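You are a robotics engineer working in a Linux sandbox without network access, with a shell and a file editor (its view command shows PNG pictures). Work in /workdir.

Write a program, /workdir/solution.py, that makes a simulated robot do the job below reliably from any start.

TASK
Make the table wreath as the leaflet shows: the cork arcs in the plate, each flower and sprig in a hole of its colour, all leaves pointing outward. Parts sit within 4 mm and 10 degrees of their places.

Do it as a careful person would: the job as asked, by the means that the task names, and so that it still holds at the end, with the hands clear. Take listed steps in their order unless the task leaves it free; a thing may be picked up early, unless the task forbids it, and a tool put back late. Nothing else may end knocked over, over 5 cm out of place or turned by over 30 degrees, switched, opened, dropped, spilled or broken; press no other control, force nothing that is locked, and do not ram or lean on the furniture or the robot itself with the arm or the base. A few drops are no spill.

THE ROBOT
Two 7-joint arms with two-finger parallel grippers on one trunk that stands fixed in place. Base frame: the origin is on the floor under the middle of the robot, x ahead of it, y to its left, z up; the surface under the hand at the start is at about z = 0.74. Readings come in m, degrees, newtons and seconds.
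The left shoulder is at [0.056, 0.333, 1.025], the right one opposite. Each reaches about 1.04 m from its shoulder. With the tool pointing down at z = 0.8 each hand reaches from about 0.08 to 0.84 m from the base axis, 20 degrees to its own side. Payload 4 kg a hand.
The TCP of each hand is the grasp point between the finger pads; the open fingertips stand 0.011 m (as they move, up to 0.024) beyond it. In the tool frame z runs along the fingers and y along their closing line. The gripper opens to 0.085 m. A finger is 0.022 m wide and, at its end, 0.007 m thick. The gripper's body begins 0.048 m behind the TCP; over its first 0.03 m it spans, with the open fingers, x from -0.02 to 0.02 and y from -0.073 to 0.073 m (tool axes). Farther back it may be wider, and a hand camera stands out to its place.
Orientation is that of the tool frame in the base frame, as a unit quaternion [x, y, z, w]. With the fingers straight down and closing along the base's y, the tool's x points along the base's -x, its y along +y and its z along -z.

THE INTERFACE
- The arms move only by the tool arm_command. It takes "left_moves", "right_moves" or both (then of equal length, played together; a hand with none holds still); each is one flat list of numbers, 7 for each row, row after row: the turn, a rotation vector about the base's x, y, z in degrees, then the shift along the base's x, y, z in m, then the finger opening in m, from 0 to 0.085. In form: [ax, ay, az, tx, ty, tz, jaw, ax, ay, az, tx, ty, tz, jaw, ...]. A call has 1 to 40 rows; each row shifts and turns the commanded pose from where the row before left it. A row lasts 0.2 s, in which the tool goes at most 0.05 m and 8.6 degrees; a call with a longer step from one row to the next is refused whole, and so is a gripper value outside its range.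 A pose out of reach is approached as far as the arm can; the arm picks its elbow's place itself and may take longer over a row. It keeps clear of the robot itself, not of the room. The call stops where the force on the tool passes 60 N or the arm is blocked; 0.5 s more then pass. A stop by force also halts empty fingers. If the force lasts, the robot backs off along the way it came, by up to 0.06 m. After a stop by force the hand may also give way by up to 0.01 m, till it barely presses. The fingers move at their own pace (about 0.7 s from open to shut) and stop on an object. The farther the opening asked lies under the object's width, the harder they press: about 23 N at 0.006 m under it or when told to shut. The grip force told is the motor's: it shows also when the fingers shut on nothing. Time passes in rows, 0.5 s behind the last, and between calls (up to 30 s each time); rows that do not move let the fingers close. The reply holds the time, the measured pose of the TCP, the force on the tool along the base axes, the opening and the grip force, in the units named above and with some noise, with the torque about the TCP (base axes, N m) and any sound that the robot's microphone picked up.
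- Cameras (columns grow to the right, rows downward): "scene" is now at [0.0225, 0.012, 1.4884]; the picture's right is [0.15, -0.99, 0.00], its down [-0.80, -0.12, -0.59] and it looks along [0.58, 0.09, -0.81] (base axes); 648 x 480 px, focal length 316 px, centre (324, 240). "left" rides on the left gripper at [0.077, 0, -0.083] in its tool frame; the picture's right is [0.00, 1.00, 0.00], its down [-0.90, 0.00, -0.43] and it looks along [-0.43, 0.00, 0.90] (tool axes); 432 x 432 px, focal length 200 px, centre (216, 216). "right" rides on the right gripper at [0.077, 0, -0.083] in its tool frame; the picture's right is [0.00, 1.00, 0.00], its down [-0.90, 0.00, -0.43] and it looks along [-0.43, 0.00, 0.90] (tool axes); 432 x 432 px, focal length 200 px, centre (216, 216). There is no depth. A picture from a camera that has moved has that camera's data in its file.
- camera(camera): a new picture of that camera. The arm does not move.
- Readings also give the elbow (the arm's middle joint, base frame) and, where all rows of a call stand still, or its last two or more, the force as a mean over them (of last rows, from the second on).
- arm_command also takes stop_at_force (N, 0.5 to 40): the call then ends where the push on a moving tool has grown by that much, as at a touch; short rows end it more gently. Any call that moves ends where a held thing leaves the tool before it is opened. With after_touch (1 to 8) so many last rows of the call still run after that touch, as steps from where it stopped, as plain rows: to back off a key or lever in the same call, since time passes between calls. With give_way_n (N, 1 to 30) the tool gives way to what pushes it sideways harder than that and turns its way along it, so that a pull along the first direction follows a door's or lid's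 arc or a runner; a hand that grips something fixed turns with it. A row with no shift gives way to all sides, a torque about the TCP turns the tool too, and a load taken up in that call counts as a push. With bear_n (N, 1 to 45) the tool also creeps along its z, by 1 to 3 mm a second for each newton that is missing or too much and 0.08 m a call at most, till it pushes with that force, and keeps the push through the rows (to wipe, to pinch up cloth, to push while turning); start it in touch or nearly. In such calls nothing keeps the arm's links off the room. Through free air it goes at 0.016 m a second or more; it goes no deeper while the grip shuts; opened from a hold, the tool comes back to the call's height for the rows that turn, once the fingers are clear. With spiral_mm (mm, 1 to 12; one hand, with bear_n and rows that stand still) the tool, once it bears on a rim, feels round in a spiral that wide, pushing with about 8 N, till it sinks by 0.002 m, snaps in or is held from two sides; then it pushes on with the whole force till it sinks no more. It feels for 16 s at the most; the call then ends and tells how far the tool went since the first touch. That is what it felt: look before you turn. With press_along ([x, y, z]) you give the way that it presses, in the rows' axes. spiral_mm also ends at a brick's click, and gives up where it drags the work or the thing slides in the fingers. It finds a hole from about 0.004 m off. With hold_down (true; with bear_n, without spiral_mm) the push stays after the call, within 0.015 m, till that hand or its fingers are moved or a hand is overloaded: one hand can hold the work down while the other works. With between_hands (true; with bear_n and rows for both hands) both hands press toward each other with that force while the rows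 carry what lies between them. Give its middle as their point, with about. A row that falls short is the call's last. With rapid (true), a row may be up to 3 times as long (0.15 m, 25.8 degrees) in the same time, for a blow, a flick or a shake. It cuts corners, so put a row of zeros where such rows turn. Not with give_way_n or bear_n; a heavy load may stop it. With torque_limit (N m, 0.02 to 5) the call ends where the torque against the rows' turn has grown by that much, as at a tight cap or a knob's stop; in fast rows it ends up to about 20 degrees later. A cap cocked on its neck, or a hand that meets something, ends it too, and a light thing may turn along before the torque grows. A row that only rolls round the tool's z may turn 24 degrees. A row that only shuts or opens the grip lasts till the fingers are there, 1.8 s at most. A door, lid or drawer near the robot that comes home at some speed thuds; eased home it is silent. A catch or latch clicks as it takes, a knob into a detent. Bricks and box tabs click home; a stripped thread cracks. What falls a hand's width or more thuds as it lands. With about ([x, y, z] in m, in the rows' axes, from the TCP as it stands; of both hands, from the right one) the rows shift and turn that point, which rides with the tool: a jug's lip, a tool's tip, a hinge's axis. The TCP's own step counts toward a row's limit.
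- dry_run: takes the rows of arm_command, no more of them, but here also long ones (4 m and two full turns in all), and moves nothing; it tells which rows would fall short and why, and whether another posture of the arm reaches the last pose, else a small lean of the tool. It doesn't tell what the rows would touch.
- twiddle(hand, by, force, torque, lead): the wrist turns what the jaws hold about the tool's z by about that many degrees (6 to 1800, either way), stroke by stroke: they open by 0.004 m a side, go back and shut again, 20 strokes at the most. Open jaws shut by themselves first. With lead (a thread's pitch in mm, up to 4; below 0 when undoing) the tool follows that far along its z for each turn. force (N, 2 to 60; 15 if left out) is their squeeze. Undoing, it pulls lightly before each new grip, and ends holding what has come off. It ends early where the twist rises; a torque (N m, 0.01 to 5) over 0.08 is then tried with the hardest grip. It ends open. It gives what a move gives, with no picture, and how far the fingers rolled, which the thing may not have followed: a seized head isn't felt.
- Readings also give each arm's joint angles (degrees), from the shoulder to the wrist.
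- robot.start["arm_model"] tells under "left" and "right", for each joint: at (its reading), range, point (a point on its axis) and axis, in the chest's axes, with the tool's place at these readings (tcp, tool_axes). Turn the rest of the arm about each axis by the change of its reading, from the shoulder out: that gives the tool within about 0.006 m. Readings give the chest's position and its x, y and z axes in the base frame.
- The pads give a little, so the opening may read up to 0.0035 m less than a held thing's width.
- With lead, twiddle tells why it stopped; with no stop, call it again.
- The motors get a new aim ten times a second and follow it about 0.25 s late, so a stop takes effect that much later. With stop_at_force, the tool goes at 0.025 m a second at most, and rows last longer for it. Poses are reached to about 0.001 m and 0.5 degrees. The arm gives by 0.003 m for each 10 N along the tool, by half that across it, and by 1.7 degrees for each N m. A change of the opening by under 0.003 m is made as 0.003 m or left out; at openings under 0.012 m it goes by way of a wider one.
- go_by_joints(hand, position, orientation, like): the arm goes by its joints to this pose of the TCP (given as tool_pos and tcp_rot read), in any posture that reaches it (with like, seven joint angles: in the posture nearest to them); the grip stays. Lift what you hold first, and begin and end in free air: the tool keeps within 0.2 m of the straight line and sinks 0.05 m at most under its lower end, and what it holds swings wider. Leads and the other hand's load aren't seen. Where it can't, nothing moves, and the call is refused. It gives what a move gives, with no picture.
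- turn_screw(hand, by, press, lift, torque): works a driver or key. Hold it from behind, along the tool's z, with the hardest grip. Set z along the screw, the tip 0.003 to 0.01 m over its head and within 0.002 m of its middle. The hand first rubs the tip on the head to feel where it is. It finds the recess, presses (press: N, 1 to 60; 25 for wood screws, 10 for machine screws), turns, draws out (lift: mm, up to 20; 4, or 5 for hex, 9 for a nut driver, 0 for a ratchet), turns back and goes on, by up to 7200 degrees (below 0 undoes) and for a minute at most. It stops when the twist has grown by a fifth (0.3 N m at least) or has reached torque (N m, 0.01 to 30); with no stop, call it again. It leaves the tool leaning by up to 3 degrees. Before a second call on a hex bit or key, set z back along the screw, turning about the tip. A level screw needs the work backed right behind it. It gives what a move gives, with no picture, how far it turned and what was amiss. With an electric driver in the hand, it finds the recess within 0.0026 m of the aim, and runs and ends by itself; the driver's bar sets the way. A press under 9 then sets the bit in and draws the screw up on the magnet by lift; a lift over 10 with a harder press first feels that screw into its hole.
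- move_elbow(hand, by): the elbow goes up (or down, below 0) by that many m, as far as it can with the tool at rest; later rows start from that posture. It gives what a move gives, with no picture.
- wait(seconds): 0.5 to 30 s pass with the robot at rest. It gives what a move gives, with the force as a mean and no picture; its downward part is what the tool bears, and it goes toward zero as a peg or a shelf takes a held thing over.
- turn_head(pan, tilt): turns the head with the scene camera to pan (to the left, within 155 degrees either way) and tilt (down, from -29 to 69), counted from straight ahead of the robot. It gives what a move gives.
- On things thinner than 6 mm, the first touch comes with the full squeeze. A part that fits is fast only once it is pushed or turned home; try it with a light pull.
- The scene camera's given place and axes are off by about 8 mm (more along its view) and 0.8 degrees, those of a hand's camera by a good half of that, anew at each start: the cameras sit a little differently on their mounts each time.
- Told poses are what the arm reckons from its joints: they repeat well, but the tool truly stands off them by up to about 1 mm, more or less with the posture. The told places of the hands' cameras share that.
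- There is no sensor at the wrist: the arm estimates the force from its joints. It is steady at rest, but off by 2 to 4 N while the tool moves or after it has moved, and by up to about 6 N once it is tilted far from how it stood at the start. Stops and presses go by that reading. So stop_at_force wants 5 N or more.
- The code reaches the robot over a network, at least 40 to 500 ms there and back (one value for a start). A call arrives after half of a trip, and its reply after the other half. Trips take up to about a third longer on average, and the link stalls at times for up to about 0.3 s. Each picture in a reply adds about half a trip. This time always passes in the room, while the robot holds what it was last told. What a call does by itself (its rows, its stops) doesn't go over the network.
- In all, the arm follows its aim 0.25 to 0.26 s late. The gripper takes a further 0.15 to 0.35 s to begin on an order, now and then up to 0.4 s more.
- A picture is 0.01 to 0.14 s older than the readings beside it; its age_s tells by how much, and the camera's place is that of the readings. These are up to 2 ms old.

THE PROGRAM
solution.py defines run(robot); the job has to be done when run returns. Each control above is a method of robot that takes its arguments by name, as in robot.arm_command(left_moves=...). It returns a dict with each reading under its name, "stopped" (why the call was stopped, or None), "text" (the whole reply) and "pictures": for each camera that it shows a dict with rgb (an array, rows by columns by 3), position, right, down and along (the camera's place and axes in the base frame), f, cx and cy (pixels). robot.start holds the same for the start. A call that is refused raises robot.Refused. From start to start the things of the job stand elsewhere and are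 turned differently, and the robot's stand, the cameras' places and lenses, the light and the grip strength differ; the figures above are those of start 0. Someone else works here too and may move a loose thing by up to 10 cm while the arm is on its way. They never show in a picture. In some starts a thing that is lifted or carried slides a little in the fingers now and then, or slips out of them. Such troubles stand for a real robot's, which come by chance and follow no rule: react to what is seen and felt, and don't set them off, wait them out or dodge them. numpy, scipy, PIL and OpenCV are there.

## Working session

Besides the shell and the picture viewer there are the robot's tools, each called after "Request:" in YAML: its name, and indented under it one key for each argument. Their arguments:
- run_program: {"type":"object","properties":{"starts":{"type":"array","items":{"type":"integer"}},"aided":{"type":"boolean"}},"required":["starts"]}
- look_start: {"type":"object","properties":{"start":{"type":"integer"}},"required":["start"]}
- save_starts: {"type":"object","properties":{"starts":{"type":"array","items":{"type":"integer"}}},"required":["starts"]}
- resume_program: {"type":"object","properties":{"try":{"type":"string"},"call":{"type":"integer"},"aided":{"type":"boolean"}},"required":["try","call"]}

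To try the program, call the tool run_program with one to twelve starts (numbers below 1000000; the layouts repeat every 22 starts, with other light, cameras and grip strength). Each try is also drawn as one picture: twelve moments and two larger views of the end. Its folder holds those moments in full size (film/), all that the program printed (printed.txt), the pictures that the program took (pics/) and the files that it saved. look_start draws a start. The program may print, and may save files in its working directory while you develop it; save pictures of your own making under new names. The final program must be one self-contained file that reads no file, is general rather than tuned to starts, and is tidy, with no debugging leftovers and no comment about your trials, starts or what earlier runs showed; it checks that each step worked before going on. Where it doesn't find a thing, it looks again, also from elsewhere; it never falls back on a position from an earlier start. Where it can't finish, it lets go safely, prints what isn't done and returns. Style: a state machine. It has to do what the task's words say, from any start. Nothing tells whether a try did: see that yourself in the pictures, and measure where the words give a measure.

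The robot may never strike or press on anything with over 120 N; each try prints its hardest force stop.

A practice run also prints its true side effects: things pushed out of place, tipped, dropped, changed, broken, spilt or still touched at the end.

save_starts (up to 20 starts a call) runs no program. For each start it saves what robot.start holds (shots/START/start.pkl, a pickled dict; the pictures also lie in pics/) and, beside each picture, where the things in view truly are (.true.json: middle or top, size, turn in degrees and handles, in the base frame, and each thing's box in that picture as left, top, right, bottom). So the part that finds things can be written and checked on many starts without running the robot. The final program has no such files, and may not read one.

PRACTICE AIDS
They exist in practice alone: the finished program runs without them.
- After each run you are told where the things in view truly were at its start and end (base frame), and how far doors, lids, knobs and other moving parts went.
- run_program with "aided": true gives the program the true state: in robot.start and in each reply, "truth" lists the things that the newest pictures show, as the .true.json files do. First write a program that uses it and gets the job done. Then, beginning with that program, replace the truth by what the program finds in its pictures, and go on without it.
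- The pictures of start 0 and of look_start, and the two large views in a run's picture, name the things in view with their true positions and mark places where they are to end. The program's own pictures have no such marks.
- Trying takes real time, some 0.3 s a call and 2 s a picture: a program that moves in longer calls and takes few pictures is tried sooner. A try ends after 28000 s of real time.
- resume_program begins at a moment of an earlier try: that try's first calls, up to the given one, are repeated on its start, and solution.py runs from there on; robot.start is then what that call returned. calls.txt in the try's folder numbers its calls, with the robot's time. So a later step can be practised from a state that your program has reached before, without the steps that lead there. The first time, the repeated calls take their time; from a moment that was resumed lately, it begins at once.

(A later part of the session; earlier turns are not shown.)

View /workdir/runs/034_start73/film.png

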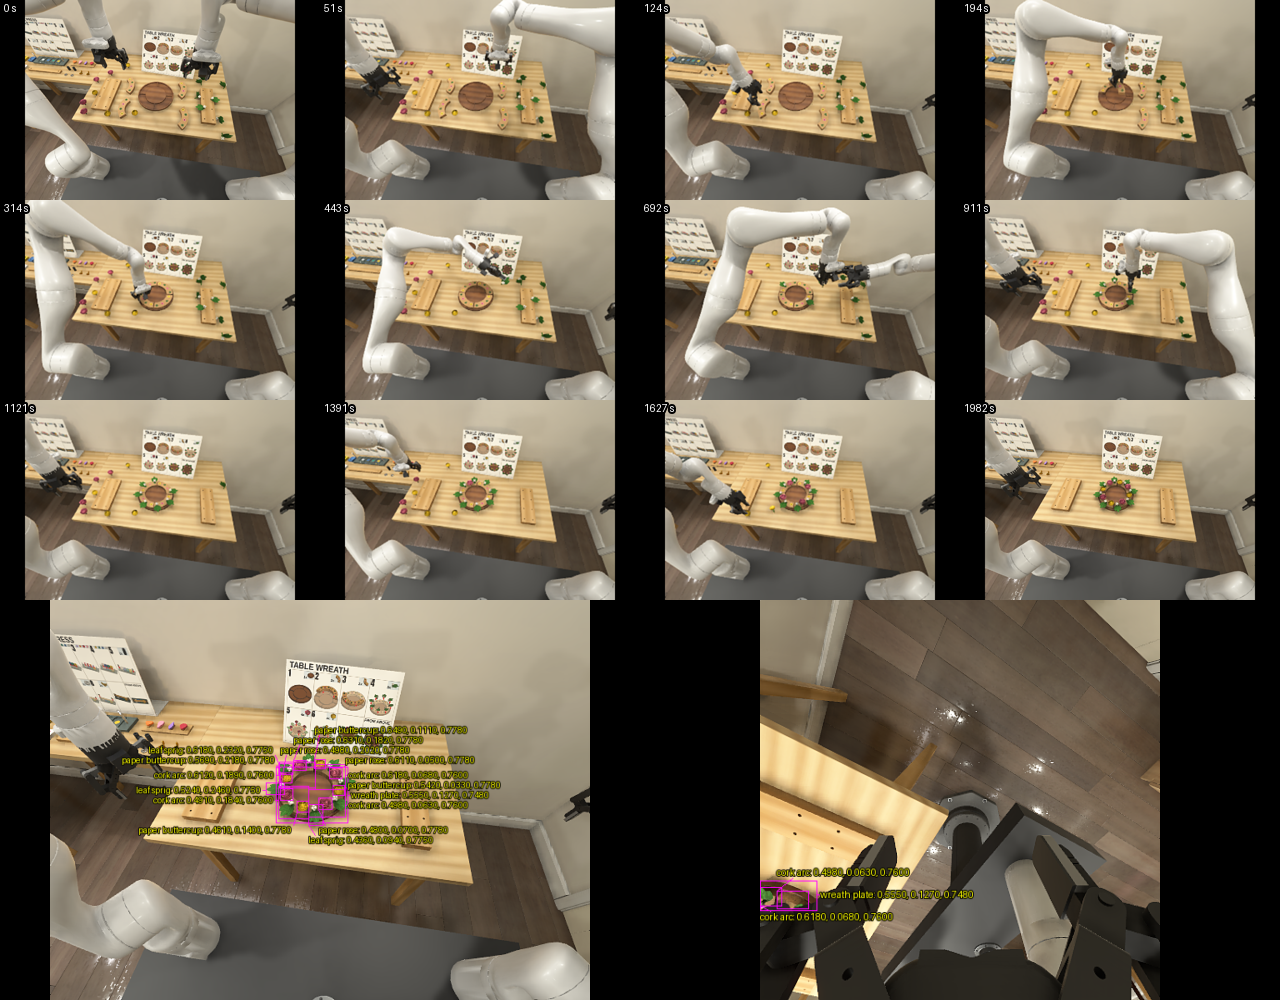

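```bash
cd /workdir && ls && cat tools/build.sh && python3 tools/lint.py | tail -20 && wc -l src/* solution.py
```

```text
__pycache__
exp
pics
runs
shots
solution.py
src
start0
tmp
tools
#!/bin/bash
# build.sh dev ["python statements: _LIMIT=..; _RESUME=('run',call); _STOP='expr'"] | build.sh (final: DEV lines stripped)
cd /workdir
if [ "$1" = dev ]; then cat src/[a-z]_*.py exp/rec.py > solution.py; [ -n "$2" ] && echo "$2" >> solution.py
else cat src/[a-z]_*.py | grep -v '# DEV$' > solution.py; fi
python3 -m py_compile solution.py && wc -l solution.py
UNDEFINED top end
UNDEFINED top depth
UNDEFINED top radius
UNDEFINED top z
UNDEFINED top kind
2423 lines
    89 src/a_head.py
    73 src/b_kin.py
    63 src/b_tool.py
   136 src/c_vision.py
   270 src/d_bench.py
   213 src/e_rig.py
   435 src/f_parts.py
   198 src/f_world.py
   122 src/g_travel.py
   281 src/h_plan.py
   575 src/z_job.py
  2502 solution.py
  4957 total
```

```bash
cd /workdir && tools/build.sh && grep -n '# DEV' src/* | head -30; sed -n 1,640p solution.py | cut -c1-220 | head -c 29000
```

```text
2422 solution.py
src/e_rig.py:146:        view.n, view.raw_blocked = getattr(self.robot, "n", 0), view.blocked.copy()  # DEV
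src/f_parts.py:69:    tilt = property(lambda self: angle_between(self.pose[:3, 2], Z))  # DEV
src/f_parts.py:273:        if unsure: print("  aside", round(aside / MM, 2))  # DEV
src/f_parts.py:373:            fitter.leaf = point is LEAF_MIDDLE  # DEV
src/f_parts.py:383:        print("  fit", kind.name, "leaf" * fitter.leaf, part.middle.round(3), np.round(fit[1:], 2), round(part.tilt), "own", round(share, 2), "sunk", round(sunk / MM), "afloat", round(afloat / MM))  # DEV
src/f_parts.py:406:    was, before = fit is slipped, fit.pose  # DEV
src/f_parts.py:410:    print("  held", "slipped" if was else "", "tip", ((fit.pose - before)[:3, 3] / MM).round(1), np.round(fit[2:4], 2), np.round(missed, 2), "mid", np.round(apply(fit.pose, kind.middle) / MM, 1), "moved", np.round((apply(fit.pose, kind.middle) - apply(guess, kind.middle)) / MM, 1), difference(guess, fit.pose)[1].round(1))  # DEV
src/f_parts.py:411:    _show("held", silhouettes, fit.pose)  # DEV
src/f_parts.py:426:        print("  shift hidden", shown.sum(), len(rows))  # DEV
src/f_parts.py:434:    print("  shift", shifts[match.argmax()], match.max().round(2), match[len(match) // 2].round(2))  # DEV
src/f_world.py:78:        print("  rings", hole, len(offsets), len(near), None if hole not in offsets else (offsets[hole][:2] / MM).round(1), near and (np.median(near, 0)[:2] / MM).round(1))  # DEV
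src/f_world.py:146:                print("  lead", kind.name, place.round(3), score.max().round(2))  # DEV
src/h_plan.py:159:        print("  arc plan", [round(plan[0], 1) for plan in plans])  # DEV
src/h_plan.py:218:                    told = (access[[g is move.grasp for g in grasps]].round(1), spin, (by / MM).round())  # DEV
src/h_plan.py:221:        print("  pick", best.hand.name, best.grasp.family, best.grasp.lean, round(lowest, 1), "access", *told, best.posture.round())  # DEV
src/h_plan.py:279:                print("  handover", grasps[k].family, grasps[k].lean, totals.min().round(1), costs[k].round(1), postures[g].round(), waits[totals.argmin()].round())  # DEV
src/z_job.py:35:            _state(self, state)  # DEV
src/z_job.py:40:                if not isinstance(setback, (Setback, self.rig.robot.Refused)): import traceback; print("ERROR: " + traceback.format_exc())  # DEV
src/z_job.py:99:            print("  gripped", grasp.family, hand.opening, hand.force, np.round(difference(hand.tool, target)[0] / MM, 1))  # DEV
src/z_job.py:194:        print("  survey", bench.plate[:2, 3], bearing(bench.plate[:3, 0]), len(bench.loose_arcs), len(bench.racks), [sum(p.kind is k for p in bench.loose_parts) for k in KINDS])  # DEV
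src/z_job.py:214:        print("  mount", hand.name, (self.rig.mounts[hand.name][:3, 3] / MM).round(1), "aloft" * bool(aloft(arc)), closer is not None and ((apply(closer, HOLES) - apply(arc, HOLES)) / MM).round(1).ravel())  # DEV
src/z_job.py:239:        print("  arc in hand", np.round(difference(held.pose, self.held.pose)[0] / MM, 1), difference(held.pose, self.held.pose)[1].round(1))  # DEV
src/z_job.py:266:            print("  arc over", round(over / MM, 1), self.rig.readings["stopped"])  # DEV
src/z_job.py:280:        print("  arc seated", None if arc is None else (apply(inverse(slot) @ arc, HOLES[[0, 3]]) - HOLES[[0, 3]])[:, :2].ravel().round(4) / MM)  # DEV
src/z_job.py:296:        print("  wreath", bench.plate[:2, 3], bearing(bench.plate[:3, 0]), [(hand.joint_offsets.round(2), (self.rig.mounts[hand.name][:3, 3] / MM).round(1)) for hand in self.hands])  # DEV
src/z_job.py:326:        print("  part", kind.name, part.middle.round(4), round(part.tilt), np.round(fit[1:], 2), np.round(difference(part.pose, seen)[0] / MM, 1), difference(part.pose, seen)[1].round(1))  # DEV
src/z_job.py:327:        _show("part", [last] + silhouettes_of(views, kind, part.middle), seen)  # DEV
src/z_job.py:356:        _held(self, sights)  # DEV
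src/z_job.py:396:        print("  yaws", taken)  # DEV
src/z_job.py:438:            print("  over", round(over / MM, 1), self.rig.readings["stopped"], "slide", round(slide / MM, 1), "lateral", (difference(hand.tool, seated)[0] / MM).round(1), (aim / MM).round(1))  # DEV
"""Make the table wreath: cork arcs into the plate, then sprigs, roses and buttercups into their holes.

Lengths are in m and angles in degrees.  A pose is a 4 x 4 matrix.  A part's frame has its origin at the tip of the
stem, z up the stem and x along the leaf.
"""
import itertools
from collections import Counter, namedtuple

import cv2
import numpy as np
from scipy.optimize import least_squares
from scipy.spatial import cKDTree
from scipy.spatial.distance import cdist
from scipy.spatial.transform import Rotation

MM = 0.001
HANDS = ("left", "right")
OTHER = {"left": "right", "right": "left"}
SIDE = {"left": 1.0, "right": -1.0}
X, Y, Z = np.eye(3)
DOWN = np.diag([-1.0, 1.0, -1.0])
OPEN = 0.085
TABLE = 0.74


class Setback(Exception):
    """A step did not work out; the state machine decides how to go on."""


# ---------------------------------------------------------------- geometry

def unit(v):
    v = np.asarray(v, float)
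    return v / np.maximum(np.linalg.norm(v, axis=-1, keepdims=True), 1e-12)


def length(v):
    return np.linalg.norm(v, axis=-1)


def turn(axis, degrees):
    return Rotation.from_rotvec(unit(axis) * np.radians(degrees)).as_matrix()


def pose(place=(0, 0, 0), axes=np.eye(3)):
    T = np.eye(4)
    T[:3, :3], T[:3, 3] = axes, place
    return T


def inverse(T):
    return pose(-T[:3, :3].T @ T[:3, 3], T[:3, :3].T)


def apply(T, points):
    return np.asarray(points) @ T[:3, :3].T + T[:3, 3]


def shifted(T, by):
    return pose(T[:3, 3] + by, T[:3, :3])


def frame(z, y):
    """Axes with the given z, and y as near to the given one as can be."""
    z = unit(z)
    x = unit(np.cross(y, z))
    return np.stack([x, np.cross(z, x), z], axis=1)


def angle_between(a, b):
    return float(np.degrees(np.arccos(np.clip(unit(a) @ unit(b), -1, 1))))


def bearing(v):
    return float(np.degrees(np.arctan2(v[1], v[0])))


def heading(degrees):
    a = np.radians(degrees)
    return np.stack([np.cos(a), np.sin(a), np.zeros_like(a)], axis=-1)


def wrap(degrees, period=360.0):
    return (degrees + period / 2) % period - period / 2


def difference(A, B):
    """The shift and the turn (a rotation vector in degrees) that take pose A to pose B."""
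    return B[:3, 3] - A[:3, 3], np.degrees(Rotation.from_matrix(B[:3, :3] @ A[:3, :3].T).as_rotvec())

# ---------------------------------------------------------------- arm kinematics

class Arm:
    """Forward and inverse kinematics of one arm, for many postures at a time."""

    EASY = np.array([0.0, 35.0, -35.0, 95.0, 25.0, 60.0, 20.0])
    STIFFNESS = np.array([0.4, 1.0, 1.0, 0.2, 0.35, 0.2, 0.15]) / 60.0 ** 2

    def __init__(self, model, chest):
        self.rest = np.array(model["at"])
        self.low, self.high = np.array(model["range"]).T
        self.points = apply(chest, np.array(model["point"]))
        self.axes = unit(np.array(model["axis"]) @ chest[:3, :3].T)
        self.tool = chest @ pose(model["tcp"], Rotation.from_matrix(np.array(model["tool_axes"]).T).as_matrix())
        self.cross = np.cross(np.eye(3)[None], self.axes[:, None, :])

    def forward(self, q):
        """Tool poses, joint places and joint axes of the postures q (n x 7)."""
        a = np.radians(np.atleast_2d(q) - self.rest)[:, :, None, None]
        turns = np.eye(3) + np.sin(a) * self.cross + (1 - np.cos(a)) * (self.cross @ self.cross)
        R, t = np.tile(np.eye(3), (len(a), 1, 1)), np.zeros((len(a), 3))
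        places, axes = [], []
        for j in range(7):
            places.append(R @ self.points[j] + t)
            axes.append(R @ self.axes[j])
            R = R @ turns[:, j]
            t = places[-1] - R @ self.points[j]
        T = np.tile(np.eye(4), (len(a), 1, 1))
        T[:, :3, :3], T[:, :3, 3] = R @ self.tool[:3, :3], R @ self.tool[:3, 3] + t
        return T, np.stack(places, 1), np.stack(axes, 1)

    def strain(self, q):
        """How awkward postures are (far from easy, near a stop, wrist or elbow straight), and its slope."""
        near_stop = np.maximum(q - (self.high - 25), 0) + np.minimum(q - (self.low + 25), 0)
        straight, stretched = np.maximum(28 - np.abs(q[:, 5]), 0), np.maximum(50 - q[:, 3], 0)
        cost = (self.STIFFNESS * (q - self.EASY) ** 2 + (near_stop / 12) ** 2).sum(1)
        cost += (straight / 11) ** 2 + (stretched / 13) ** 2
        slope = 2 * self.STIFFNESS * (q - self.EASY) + near_stop / 72
        slope[:, 5] -= 2 * straight / 11 ** 2 * np.sign(q[:, 5])
        return cost, slope

    def refine(self, targets, q, relax=True):
        """Postures near q that reach the targets, with their strain (infinite where they don't reach)."""
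        q, steps = np.array(q, float), 36 if relax else 12
        for step in range(steps):
            T, places, axes = self.forward(q)
            spin = Rotation.from_matrix(targets[:, :3, :3] @ T[:, :3, :3].transpose(0, 2, 1)).as_rotvec()
            error = np.concatenate([targets[:, :3, 3] - T[:, :3, 3], 0.3 * spin], 1)
            J = np.concatenate([np.cross(axes, T[:, None, :3, 3] - places), 0.3 * axes], 2)
            pseudo = J @ np.linalg.inv(J.transpose(0, 2, 1) @ J + 2e-4 * np.eye(6))
            move = np.degrees((pseudo @ error[:, :, None])[:, :, 0])
            if relax and 5 < step < steps - 5:
                ease = np.clip(-120 * self.strain(q)[1], -8, 8)[:, :, None]
                move += (ease - pseudo @ (J.transpose(0, 2, 1) @ ease))[:, :, 0]
            q += move * np.minimum(1, 35 / np.maximum(np.abs(move).max(1, keepdims=True), 1e-9))
            q[:, 6] = wrap(q[:, 6]) if relax and step < 8 else q[:, 6]
            q = np.clip(q, self.low + 3, self.high - 3)
        other_shoulder = self.points[1] * (1, -1, 1)
        sound = ((length(error) < 1.5 * MM) & (places[:, 3:, 2].min(1) > TABLE + 0.12)
                 & (length(places[:, 3:] - other_shoulder).min(1) > 0.14))
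        return q, np.where(sound, self.strain(q)[0], np.inf)

    def solve(self, targets):
        """The easiest posture for each target, and its strain."""
        targets = np.asarray(targets).reshape(-1, 4, 4)
        seeds = np.array([[0, 40, -35, 90, 25, 60, 100], [0, 40, -35, 90, 25, 60, -100],
                          [-20, 65, -65, 100, 110, 55, 0], [10, 45, -20, 95, -40, -50, 0]], float)
        q, cost = self.refine(np.repeat(targets, len(seeds), 0), np.tile(seeds, (len(targets), 1)))
        cost = (cost + 1.5 * (q[:, 5] < 0)).reshape(len(targets), -1)
        best, rows = cost.argmin(1), np.arange(len(targets))
        return q.reshape(len(targets), -1, 7)[rows, best], cost[rows, best]


# ---------------------------------------------------------------- the gripper's shape

CAMERA_MOUNT = pose((0.0768, 0, -0.0833), frame((-0.4305, 0, 0.9026), (-0.9026, 0, -0.4305)))
CORNERS = np.array(list(itertools.product((-1.0, 1.0), repeat=3)))
FINGER_AND_PALM_BOXES = 11


def tip_reach(opening):
    """How far the fingertips stand beyond the TCP."""
    return np.sqrt(0.057 ** 2 - ((opening - 0.013) / 2) ** 2) - 0.0328


def gripper_boxes(opening, narrowest=None):
    """Middles and half sizes of boxes in the tool frame that hold the gripper as it closes down to `narrowest`."""
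    narrowest = opening if narrowest is None else narrowest
    inner, outer, tip = narrowest / 2 / MM, opening / 2 / MM, tip_reach(narrowest) / MM
    rear = tip_reach(opening) / MM
    finger = [(-11, 11, inner, outer + 7.5, rear - 8, tip),
              (-11, 11, inner, outer + 12.5, rear - 39, tip - 7),
              (-19.5, 19.5, inner, outer + 31, rear - 58, tip - 39),
              (-19.5, 19.5, inner / 2, min(outer + 50, 76), rear - 76, tip - 58),
              (-19.5, 19.5, 0, min(outer + 62, 77), -100, tip - 74)]
    mirrored = [(x0, x1, -y1, -y0, z0, z1) for x0, x1, y0, y1, z0, z1 in finger]
    body = [(-20, 20, -30, 30, -80, -50), (-38, 38, -40, 40, -160, -78), (-56, -30, -25, 25, -124, -82),
            (30, 100, -19, 19, -125, -80), (30, 87, -46, 46, -180, -128), (-38, 38, -38, 38, -330, -160)]
    limits = np.array(finger + mirrored + body).reshape(-1, 3, 2) * MM
    return limits.mean(2), (limits[..., 1] - limits[..., 0]) / 2


def box_corners(boxes):
    return boxes[0][:, None] + boxes[1][:, None] * CORNERS


def box_edges(boxes):
    """Balls of no size along the edges of the boxes, closer together on the small ones."""
    points = []
    for corners, half in zip(box_corners(boxes), boxes[1]):
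        for a, b in itertools.combinations(corners, 2):
            if np.count_nonzero(a != b) == 1:
                points.append(np.linspace(a, b, 2 + int(length(a - b) / np.clip(half.min(), 4 * MM, 20 * MM))))
    return np.pad(np.concatenate(points), ((0, 0), (0, 1)))


def moved_balls(T, balls):
    return np.column_stack([apply(T, balls[:, :3]), balls[:, 3]])


def clearance(tool, boxes, balls, enough=0.02):
    """The gap between the gripper at the pose `tool` and balls (x, y, z, radius), counted up to `enough`."""
    local = ((balls[:, :3] - tool[:3, 3]) @ tool[:3, :3]).astype(np.float32)
    low, high = (boxes[0] - boxes[1]).min(0), (boxes[0] + boxes[1]).max(0)
    near = ((local > low - enough - balls[:, 3:]) & (local < high + enough + balls[:, 3:])).all(1)
    if not near.any():
        return enough
    beyond = np.abs(local[near, None] - boxes[0].astype(np.float32)) - boxes[1].astype(np.float32)
    gaps = np.sqrt((np.maximum(beyond, 0) ** 2).sum(2)) + np.minimum(beyond.max(2), 0)
    return min(enough, float((gaps.min(1) - balls[near, 3]).min()))


def headroom(tool, boxes):
    """How far the gripper's lowest corner is over the table."""
    return float(apply(tool, box_corners(boxes))[..., 2].min() - TABLE)

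# ---------------------------------------------------------------- pictures

TABLE_TINT = np.array([1.217, 1.0, 0.684])
PLAIN_GAINS = np.array([1.03, 1.0, 0.96])  # for a camera without a colour cast


def colour_scores(rgb):
    """For each colour of the job a picture that is positive where a pixel has that colour."""
    R, G, B = np.moveaxis(rgb, -1, 0)
    glare = np.clip(R - 235, 0, 20) / 20  # 1 where red is so bright that it is cut off
    return {
        "green": np.minimum(G - (0.84 + 0.0008 * G) * R - 1, 0.7 * (0.78 * G - B - 1.5)),
        "yellow": np.minimum.reduce([0.36 * G - B - 2, R - (1.08 - 0.12 * glare) * G, 1.55 * G - R, G - 36]),
        "pink": np.maximum(np.minimum(R - (1.45 - 0.3 * glare) * G - 5, 2 * (B - 0.90 * G - 1)),
                           np.minimum(R - 1.95 * G - 8, 2 * (B - 0.68 * G - 1))),
        "white": np.minimum.reduce([B - 0.80 * G, 1.17 * G - R, 0.3 * (G - 85)]),
        "plate": np.minimum.reduce([R - 1.32 * G, 0.88 * G - B, B - 0.36 * G, R - 25]),
    }


class View:
    """A picture with the pose of its camera (x to the right, y down, z along the view)."""

    def __init__(self, camera, picture, gain):
< truncated lines 282-348 >
...d[wood[:, 0] < 253]
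    return TABLE_TINT / np.median(sound / sound[:, 1:2], 0) if len(sound) > 0.3 * len(wood) else PLAIN_GAINS


def find_edges(view, image, points, outward, reach, step):
    """How far outward from the points the image falls most steeply, and by how much it falls there."""
    offsets = np.arange(-reach, reach + step / 2, step)
    along = points[:, None] + offsets[:, None] * outward[:, None]
    profile = view.sample(image, along)
    fall = cv2.GaussianBlur(profile[:, :-4] - profile[:, 4:], (5, 1), 0)
    rows, peak = np.arange(len(points)), fall[:, 1:-1].argmax(1) + 1
    before, top, after = (fall[rows, peak + k] for k in (-1, 0, 1))
    between = np.clip(0.5 * (after - before) / np.maximum(2 * top - before - after, 1e-6), -1, 1)
    return offsets[peak + 2] + step * between, top * view.sees(along).all(1)


def fit_circle(offsets, outward, usable, slack, stiffness=0.5):
    """The shift and growth of a circle that explain its edge offsets, and the edges that agree."""
    design = np.column_stack([outward[:, :2], np.ones(len(outward))])
    weight = usable.astype(float)
    for scale in (4, 3, 2, 1.5, 1, 1):
        normal = design.T * weight @ design + np.diag([0.05, 0.05, stiffness])
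        fit = np.linalg.solve(normal, design.T @ (weight * offsets))
        miss = np.abs(offsets - design @ fit)
        weight = usable / (1 + (miss / (scale * slack)) ** 2) ** 2
    return np.append(fit[:2], 0), fit[2], usable & (miss < 1.5 * slack)


RING_RADIUS = {"green": 7.9 * MM, "pink": 8.55 * MM, "yellow": 8.3 * MM}
RING_CONTRAST = {"green": (-1.0, 0.8, 0.0), "pink": (0.3, -1.0, 0.9), "yellow": (0.0, 0.8, -1.0)}


def measure_ring(view, colour, guess, axes=np.eye(3)):
    """The middle of the coloured ring round a hole along the z of `axes`, or None where it does not show well."""
    image = view.rgb @ np.float32(RING_CONTRAST[colour])
    spokes, middle = heading(np.arange(0, 360, 7.5)), np.array(guess, float)
    outward = spokes @ axes.T
    pixel = length(middle - view.eye) / view.f
    for reach in (5 * MM, 3 * MM, 2.5 * MM):
        offsets, fall = find_edges(view, image, middle + RING_RADIUS[colour] * outward, outward,
                                   reach + pixel, 0.35 * pixel)
        shift, growth, good = fit_circle(offsets, spokes, fall > max(5.0, 0.3 * np.median(fall)), 0.4 * pixel)
        middle += axes @ shift
    round_enough = good.mean() > 0.55 and length(spokes[good].mean(0)) < 0.5
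    return middle if round_enough and abs(growth) < 0.7 * MM + 0.3 * pixel else None

# ---------------------------------------------------------------- arcs, plate, racks and leaflet

# An arc's frame has its origin at the centre of its curve, at the height of its top, and x through its middle.
ARC_INNER, ARC_OUTER, ARC_HEIGHT, ARC_HALF_ANGLE = 0.073, 0.115, 0.024, 43.6
ARC_MIDDLE = np.array([0.094, 0, 0])
ARC_PIECES = np.array([[radius * heading(angle + end) - depth * Z for end in (-7.5, 7.5) for depth in (0, ARC_HEIGHT)
                        for radius in (ARC_INNER - MM, ARC_OUTER + 2 * MM)] for angle in np.arange(-37.5, 40, 15)])
HOLE_COLOURS = ("green", "pink", "green", "yellow")
HOLES = heading(np.array([-33.75, -11.25, 11.25, 33.75])) * np.array([[0.098], [0.093], [0.098], [0.093]])
PLATE_RADIUS, PLATE_TOP, CORK_TOP = 0.125, TABLE + 0.016, TABLE + 0.032


def flat_pose(place, yaw):
    return pose(place, turn(Z, yaw))


def fit_flat_pose(model, seen):
    """The level pose that lays the model's points best on the seen ones."""
    a, b = model - model.mean(0), seen - seen.mean(0)
    axes = turn(Z, bearing([(a[:, :2] * b[:, :2]).sum(), np.cross(a, b)[:, 2].sum()]))
    return pose(seen.mean(0) - axes @ model.mean(0), axes)


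def ring_response(view, colour, middles):
    """How much a ring of that colour stands out at these places, against the brightness round it."""
    spokes = heading(np.arange(0, 360, 45.0))
    inside, outside = (view.sample(view.rgb, middles[..., None, :] + r * spokes) for r in (6.3 * MM, 11 * MM))
    contrast = np.sort((inside - outside) @ np.float32(RING_CONTRAST[colour]), -1)
    return contrast[..., 1:5].mean(-1) / (np.median(outside[..., 1], -1) + 20)


def blobs(view, mask, z, smallest, largest):
    """The middles, at the height z, of the patches of a mask whose width lies in that range."""
    _, _, stats, middles = cv2.connectedComponentsWithStats((mask & (view.blocked == 0)).astype(np.uint8))
    places = view.on_level(middles[1:], z)
    pixel = view.project(places)[1] / view.f
    widths = pixel * np.sqrt(4 / np.pi * stats[1:, cv2.CC_STAT_AREA])
    return places[(widths > smallest) & (widths < largest) & (pixel < 4 * MM)]


def measure_rings(view, arc):
    """The rings of the arc that show well, by hole number."""
    places = apply(arc, HOLES)
    found = {k: measure_ring(view, HOLE_COLOURS[k], places[k], arc[:3, :3]) for k in np.flatnonzero(view.sees(places))}
    return {k: middle for k, middle in found.items() if middle is not None}


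def refit_arc(views, arc):
    """The arc's pose, at its known height and slant, from its rings in these views; None where too few show."""
    rings = [item for view in views for item in measure_rings(view, arc).items()]
    numbers, seen = np.array([k for k, _ in rings], int), np.array([middle for _, middle in rings])
    while len(set(numbers)) >= 3:
        arc = fit_flat_pose(apply(arc, HOLES[numbers]), seen) @ arc
        miss = length(apply(arc, HOLES[numbers]) - seen)
        if miss.max() < 2 * MM:
            return arc
        numbers, seen = np.delete(numbers, miss.argmax()), np.delete(seen, miss.argmax(), 0)
    return None


def find_arcs(view, z):
    """The poses of the arcs whose top, at about the height z, shows in one view."""
    arcs = []
    yaws = np.arange(0, 360, 2.0)
    spread = np.array([(HOLES - HOLES[1]) @ turn(Z, yaw).T for yaw in yaws])
    for pink in blobs(view, view.scores["pink"] > 0, z, 8 * MM, 22 * MM):
        responses = np.array([ring_response(view, HOLE_COLOURS[k], pink + spread[:, k]) for k in (0, 2, 3)])
        best = np.clip(responses, 1e-3, 0.3).prod(0).argmax()
        if responses[:, best].min() > 0.03:
            arc = refit_arc([view], fit_flat_pose(HOLES, pink + spread[best]))
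            arcs += [] if arc is None else [arc]
    return arcs


def fit_arc(views, arc, pivot, spread):
    """The pose that fits the arc's rings best, and how many rings each view shows.

    The arc may have shifted (m) and turned (radians) in the frame `pivot` by about `spread`.
    """
    rings = [measure_rings(view, arc) for view in views]
    shown = [(view, list(own), view.project([*own.values()])[0]) for view, own in zip(views, rings) if own]

    def moved(x):
        return pivot @ pose((x * spread)[:3], Rotation.from_rotvec((x * spread)[3:]).as_matrix()) @ inverse(pivot) @ arc

    def residuals(x):
        places = apply(moved(x), HOLES)
        misses = [(view.project(places[numbers])[0] - pixels).ravel() / 0.25 for view, numbers, pixels in shown]
        return np.concatenate([x, *misses])

    return moved(least_squares(residuals, np.zeros(6), loss="soft_l1", f_scale=3.0).x), np.array([*map(len, rings)])


def fit_loose_arc(views, arc):
    """The pose of an arc that may lie at any height and slant, or None where its rings don't show from two sides."""
    for _ in range(2):
        arc, counts = fit_arc(views, arc, pose(apply(arc, ARC_MIDDLE)), np.array([0.01] * 3 + [0.2] * 3))
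    if counts.max() < 3 or (counts >= 2).sum() < 2 or angle_between(arc[:3, 2], Z) > 45:
        return None
    return arc if aloft(arc) else refit_arc(views, flat_pose((*arc[:2, 3], TABLE + ARC_HEIGHT), bearing(arc[:3, 0])))


def fit_held_arc(view, arc, tool):
    """The pose of an arc that may have slid in the fingers of the tool, or None where too few rings show."""
    if len(measure_rings(view, arc)) < 3:
        arc = next((found for found in find_arcs(view, arc[2, 3]) if same_arc(found, arc)), arc)
    arc, counts = fit_arc([view], arc, tool, np.array([5 * MM, 3 * MM, 2 * MM, 0.01, 0.08, 0.04]))
    return arc if counts[0] >= 2 else None


def aloft(arc):
    """Whether an arc lies on something other than the table."""
    return apply(arc, HOLES)[:, 2].max() > TABLE + ARC_HEIGHT + 4 * MM


def ring_evidence(views, colour, places):
    """How much the views agree on a ring of that colour at these places."""
    return sum(np.clip(ring_response(view, colour, places), 0, 0.3) * view.sees(places) for view in views) + 0.003


def arcs_through_rings(views, known):
    """The arcs other than the known ones, at any height and slant, each found from its pink ring."""
    turns = Rotation.from_euler("ZXY", list(itertools.product(range(0, 360, 3), range(-28, 29, 4), (-16, 0, 16))), True)
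    spread = np.array([turns.apply(hole - HOLES[1]) for hole in HOLES])
    seeds, z = [], TABLE + ARC_HEIGHT
    for view in views:
        for pink in blobs(view, view.scores["pink"] > 0, z, 8 * MM, 24 * MM):
            ray = pink + np.outer(np.arange(0, 0.042, 2 * MM), (view.eye - pink) / (view.eye[2] - z))
            evidence = ring_evidence(views, "pink", ray)
            seeds.append((evidence.max(), ray[evidence.argmax()]))
    arcs, tried = [], [apply(arc, HOLES[1]) for arc in known]
    for _, pink in sorted(seeds, key=lambda seed: -seed[0]):
        near = sorted((view for view in views if view.sees(pink)), key=lambda view: length(view.eye - pink))[:4]
        if len(near) > 1 and len(arcs) + len(known) < 4 and all(length(pink - other) > 6 * MM for other in tried):
            tried.append(pink)
            best = np.prod([ring_evidence(near, HOLE_COLOURS[k], pink + spread[k]) for k in (0, 2, 3)], 0).argmax()
            arc = fit_loose_arc(near, pose(pink, turns[best].as_matrix()) @ pose(-HOLES[1]))
            if arc is not None and not any(same_arc(arc, other, 0.015) for other in [*known, *arcs]):
                arcs.append(arc)
    return arcs


def same_arc(a, b, within=0.03):
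    return length(apply(a, ARC_MIDDLE) - apply(b, ARC_MIDDLE)) < within and angle_between(a[:3, 0], b[:3, 0]) < 20


# The plate's frame has its origin in its middle, at the height of the seated arcs' tops, and x along a divider.
PLATE_PROFILE = np.array([[122.9, 0], [124.7, 2.2], [124.7, 12.8]]) * MM  # radius and depth of the rim's corners
SEARCH_X, SEARCH_Y = (0.15, 1.0), (-0.7, 0.75)


def search_grid(step, z):
    return level_grid(np.arange(*SEARCH_X, step), np.arange(*SEARCH_Y, step), z)


def mosaic(views, images, grid):
    """The mean of the views' images over a grid of points, and how many views see each point."""
    seen = np.array([view.sees(grid) for view in views])
    values = np.array([view.sample(image.astype(np.float32), grid) for view, image in zip(views, images)])
    return ((values * seen).sum(0) / np.maximum(seen.sum(0), 1)).astype(np.float32), seen.sum(0)


def spot_plate(views):
    """Roughly where the brown plate is, or None."""
    step = 4 * MM
    grid = search_grid(step, PLATE_TOP)
    brown, _ = mosaic(views, [view.scores["plate"] > 0 for view in views], grid)
    r = np.hypot(*np.mgrid[-40:41, -40:41]) * step
    zones = [(r < 0.068, 1.0), (r < 0.122, 0.6), ((r > 0.13) & (r < 0.16), -1.5)]
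    score = cv2.filter2D(brown, -1, sum(weight * zone / zone.sum() for zone, weight in zones))
    return grid.reshape(-1, 3)[score.argmax()] if score.max() > 0.5 else None


def fit_plate_middle(views, guess):
    """The plate's middle from its outline, and how many points of the outline speak for it."""
    spokes, middle = heading(np.arange(0, 360, 3.0)), np.array([guess[0], guess[1], PLATE_TOP])
    pixel = min(length(middle - view.eye) / view.f for view in views)
    for reach, floor in ((12 * MM, 0.6), (5 * MM, 0.5), (3 * MM, 0.0)):
        edges = []
        for view in views:
            table = np.percentile(view.sample(view.rgb[..., 1], middle + 0.145 * spokes), 75)
            dark = -np.log(np.maximum(view.rgb[..., 1], np.float32(floor * table)) + 25)  # hides the rim's inner groove
            slope = ((view.eye - middle) @ spokes.T - PLATE_RADIUS) / (view.eye[2] - PLATE_TOP)
            rim = middle + (PLATE_PROFILE[:, 0] + slope[:, None] * PLATE_PROFILE[:, 1]).max(1)[:, None] * spokes
            offsets, rise = find_edges(view, dark, rim, spokes, reach + pixel, 0.4 * pixel)
            within, beyond = (view.sample(view.scores["plate"], rim + (offsets + k * pixel)[:, None] * spokes)
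                              for k in (-3, 3))
            edges.append((offsets, rise * (within > beyond) * (within > -3)))
        offsets, rise = np.concatenate(edges, 1)
        outward = np.tile(spokes, (len(views), 1))
        shift, growth, good = fit_circle(offsets, outward, rise > 0.08, 0.6 * pixel, stiffness=12.0)
        middle += shift
    sound = good.any() and length(outward[good].mean(0)) < 0.8 and abs(growth) < 1.0 * MM + pixel
    return middle, good.sum() * sound


def fit_plate_yaw(views, middle):
    """The direction of the dividers, whose tops are lighter than their flanks, or None."""
    angles = np.arange(0, 360, 0.2)
    lines = middle + heading(angles)[:, None] * np.linspace(0.078, 0.112, 12)[:, None]
    across, total = heading(angles + 90)[:, None], 0
    for view in views:
        light = np.log(view.rgb.sum(2) + 20)
        ridge = sum(sign * view.sample(light, lines + at * MM * across)
                    for at, sign in ((-2.5, -1), (-0.5, 1), (0.5, 1), (2.5, -1)))
        bare = view.sees(lines) & (view.sample(view.scores["plate"], lines) > -8)
        total = total + np.median(ridge * bare, 1).reshape(4, -1).sum(0)
    total = cv2.GaussianBlur(np.tile(total, 3)[None], (0, 0), 1.5)[0, len(total):2 * len(total)]
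    return wrap(angles[total.argmax()], 90) if total.max() > 0.1 else None


LEAFLET_WIDTH, LEAFLET_HEIGHT, LEAFLET_LEAN = 0.425, 0.305, 30.0


def find_leaflet(views, plate):
    """The level pose of the middle of the leaflet's foot, where its white meets the table behind the plate."""
    step, best = 4 * MM, (0.25, None)
    pale = [view.rgb[..., 2] > 0.8 * view.rgb[..., 1] for view in views]
    inside = np.abs(np.arange(-68, 69)) * step < LEAFLET_WIDTH / 2
    foot = np.where(inside, 1 / inside.sum(), -0.7 / (~inside).sum())
    kernel = np.array([-1.0 * inside / inside.sum()] * 3 + [0 * foot] + [foot] * 3) / 3
    for yaw in range(-14, 15, 2):
        grid = apply(flat_pose((*plate[:2], TABLE), yaw),
                     level_grid(np.arange(0.11, 0.55, step), np.arange(-0.62, 0.62, step), 0.0))
        score = cv2.filter2D(mosaic(views, pale, grid)[0], -1, kernel)[:, 68:-68]
        if score.max() > best[0]:
            best = (score.max(), flat_pose(grid[:, 68:-68].reshape(-1, 3)[score.argmax()], yaw))
    return best[1]


def leaflet_balls(leaflet):
    up = turn(Y, LEAFLET_LEAN) @ Z
    face = [h * up + w * Y + 0.006 * X for h in np.linspace(0, LEAFLET_HEIGHT, 21)
            for w in np.linspace(-0.5, 0.5, 29) * LEAFLET
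```

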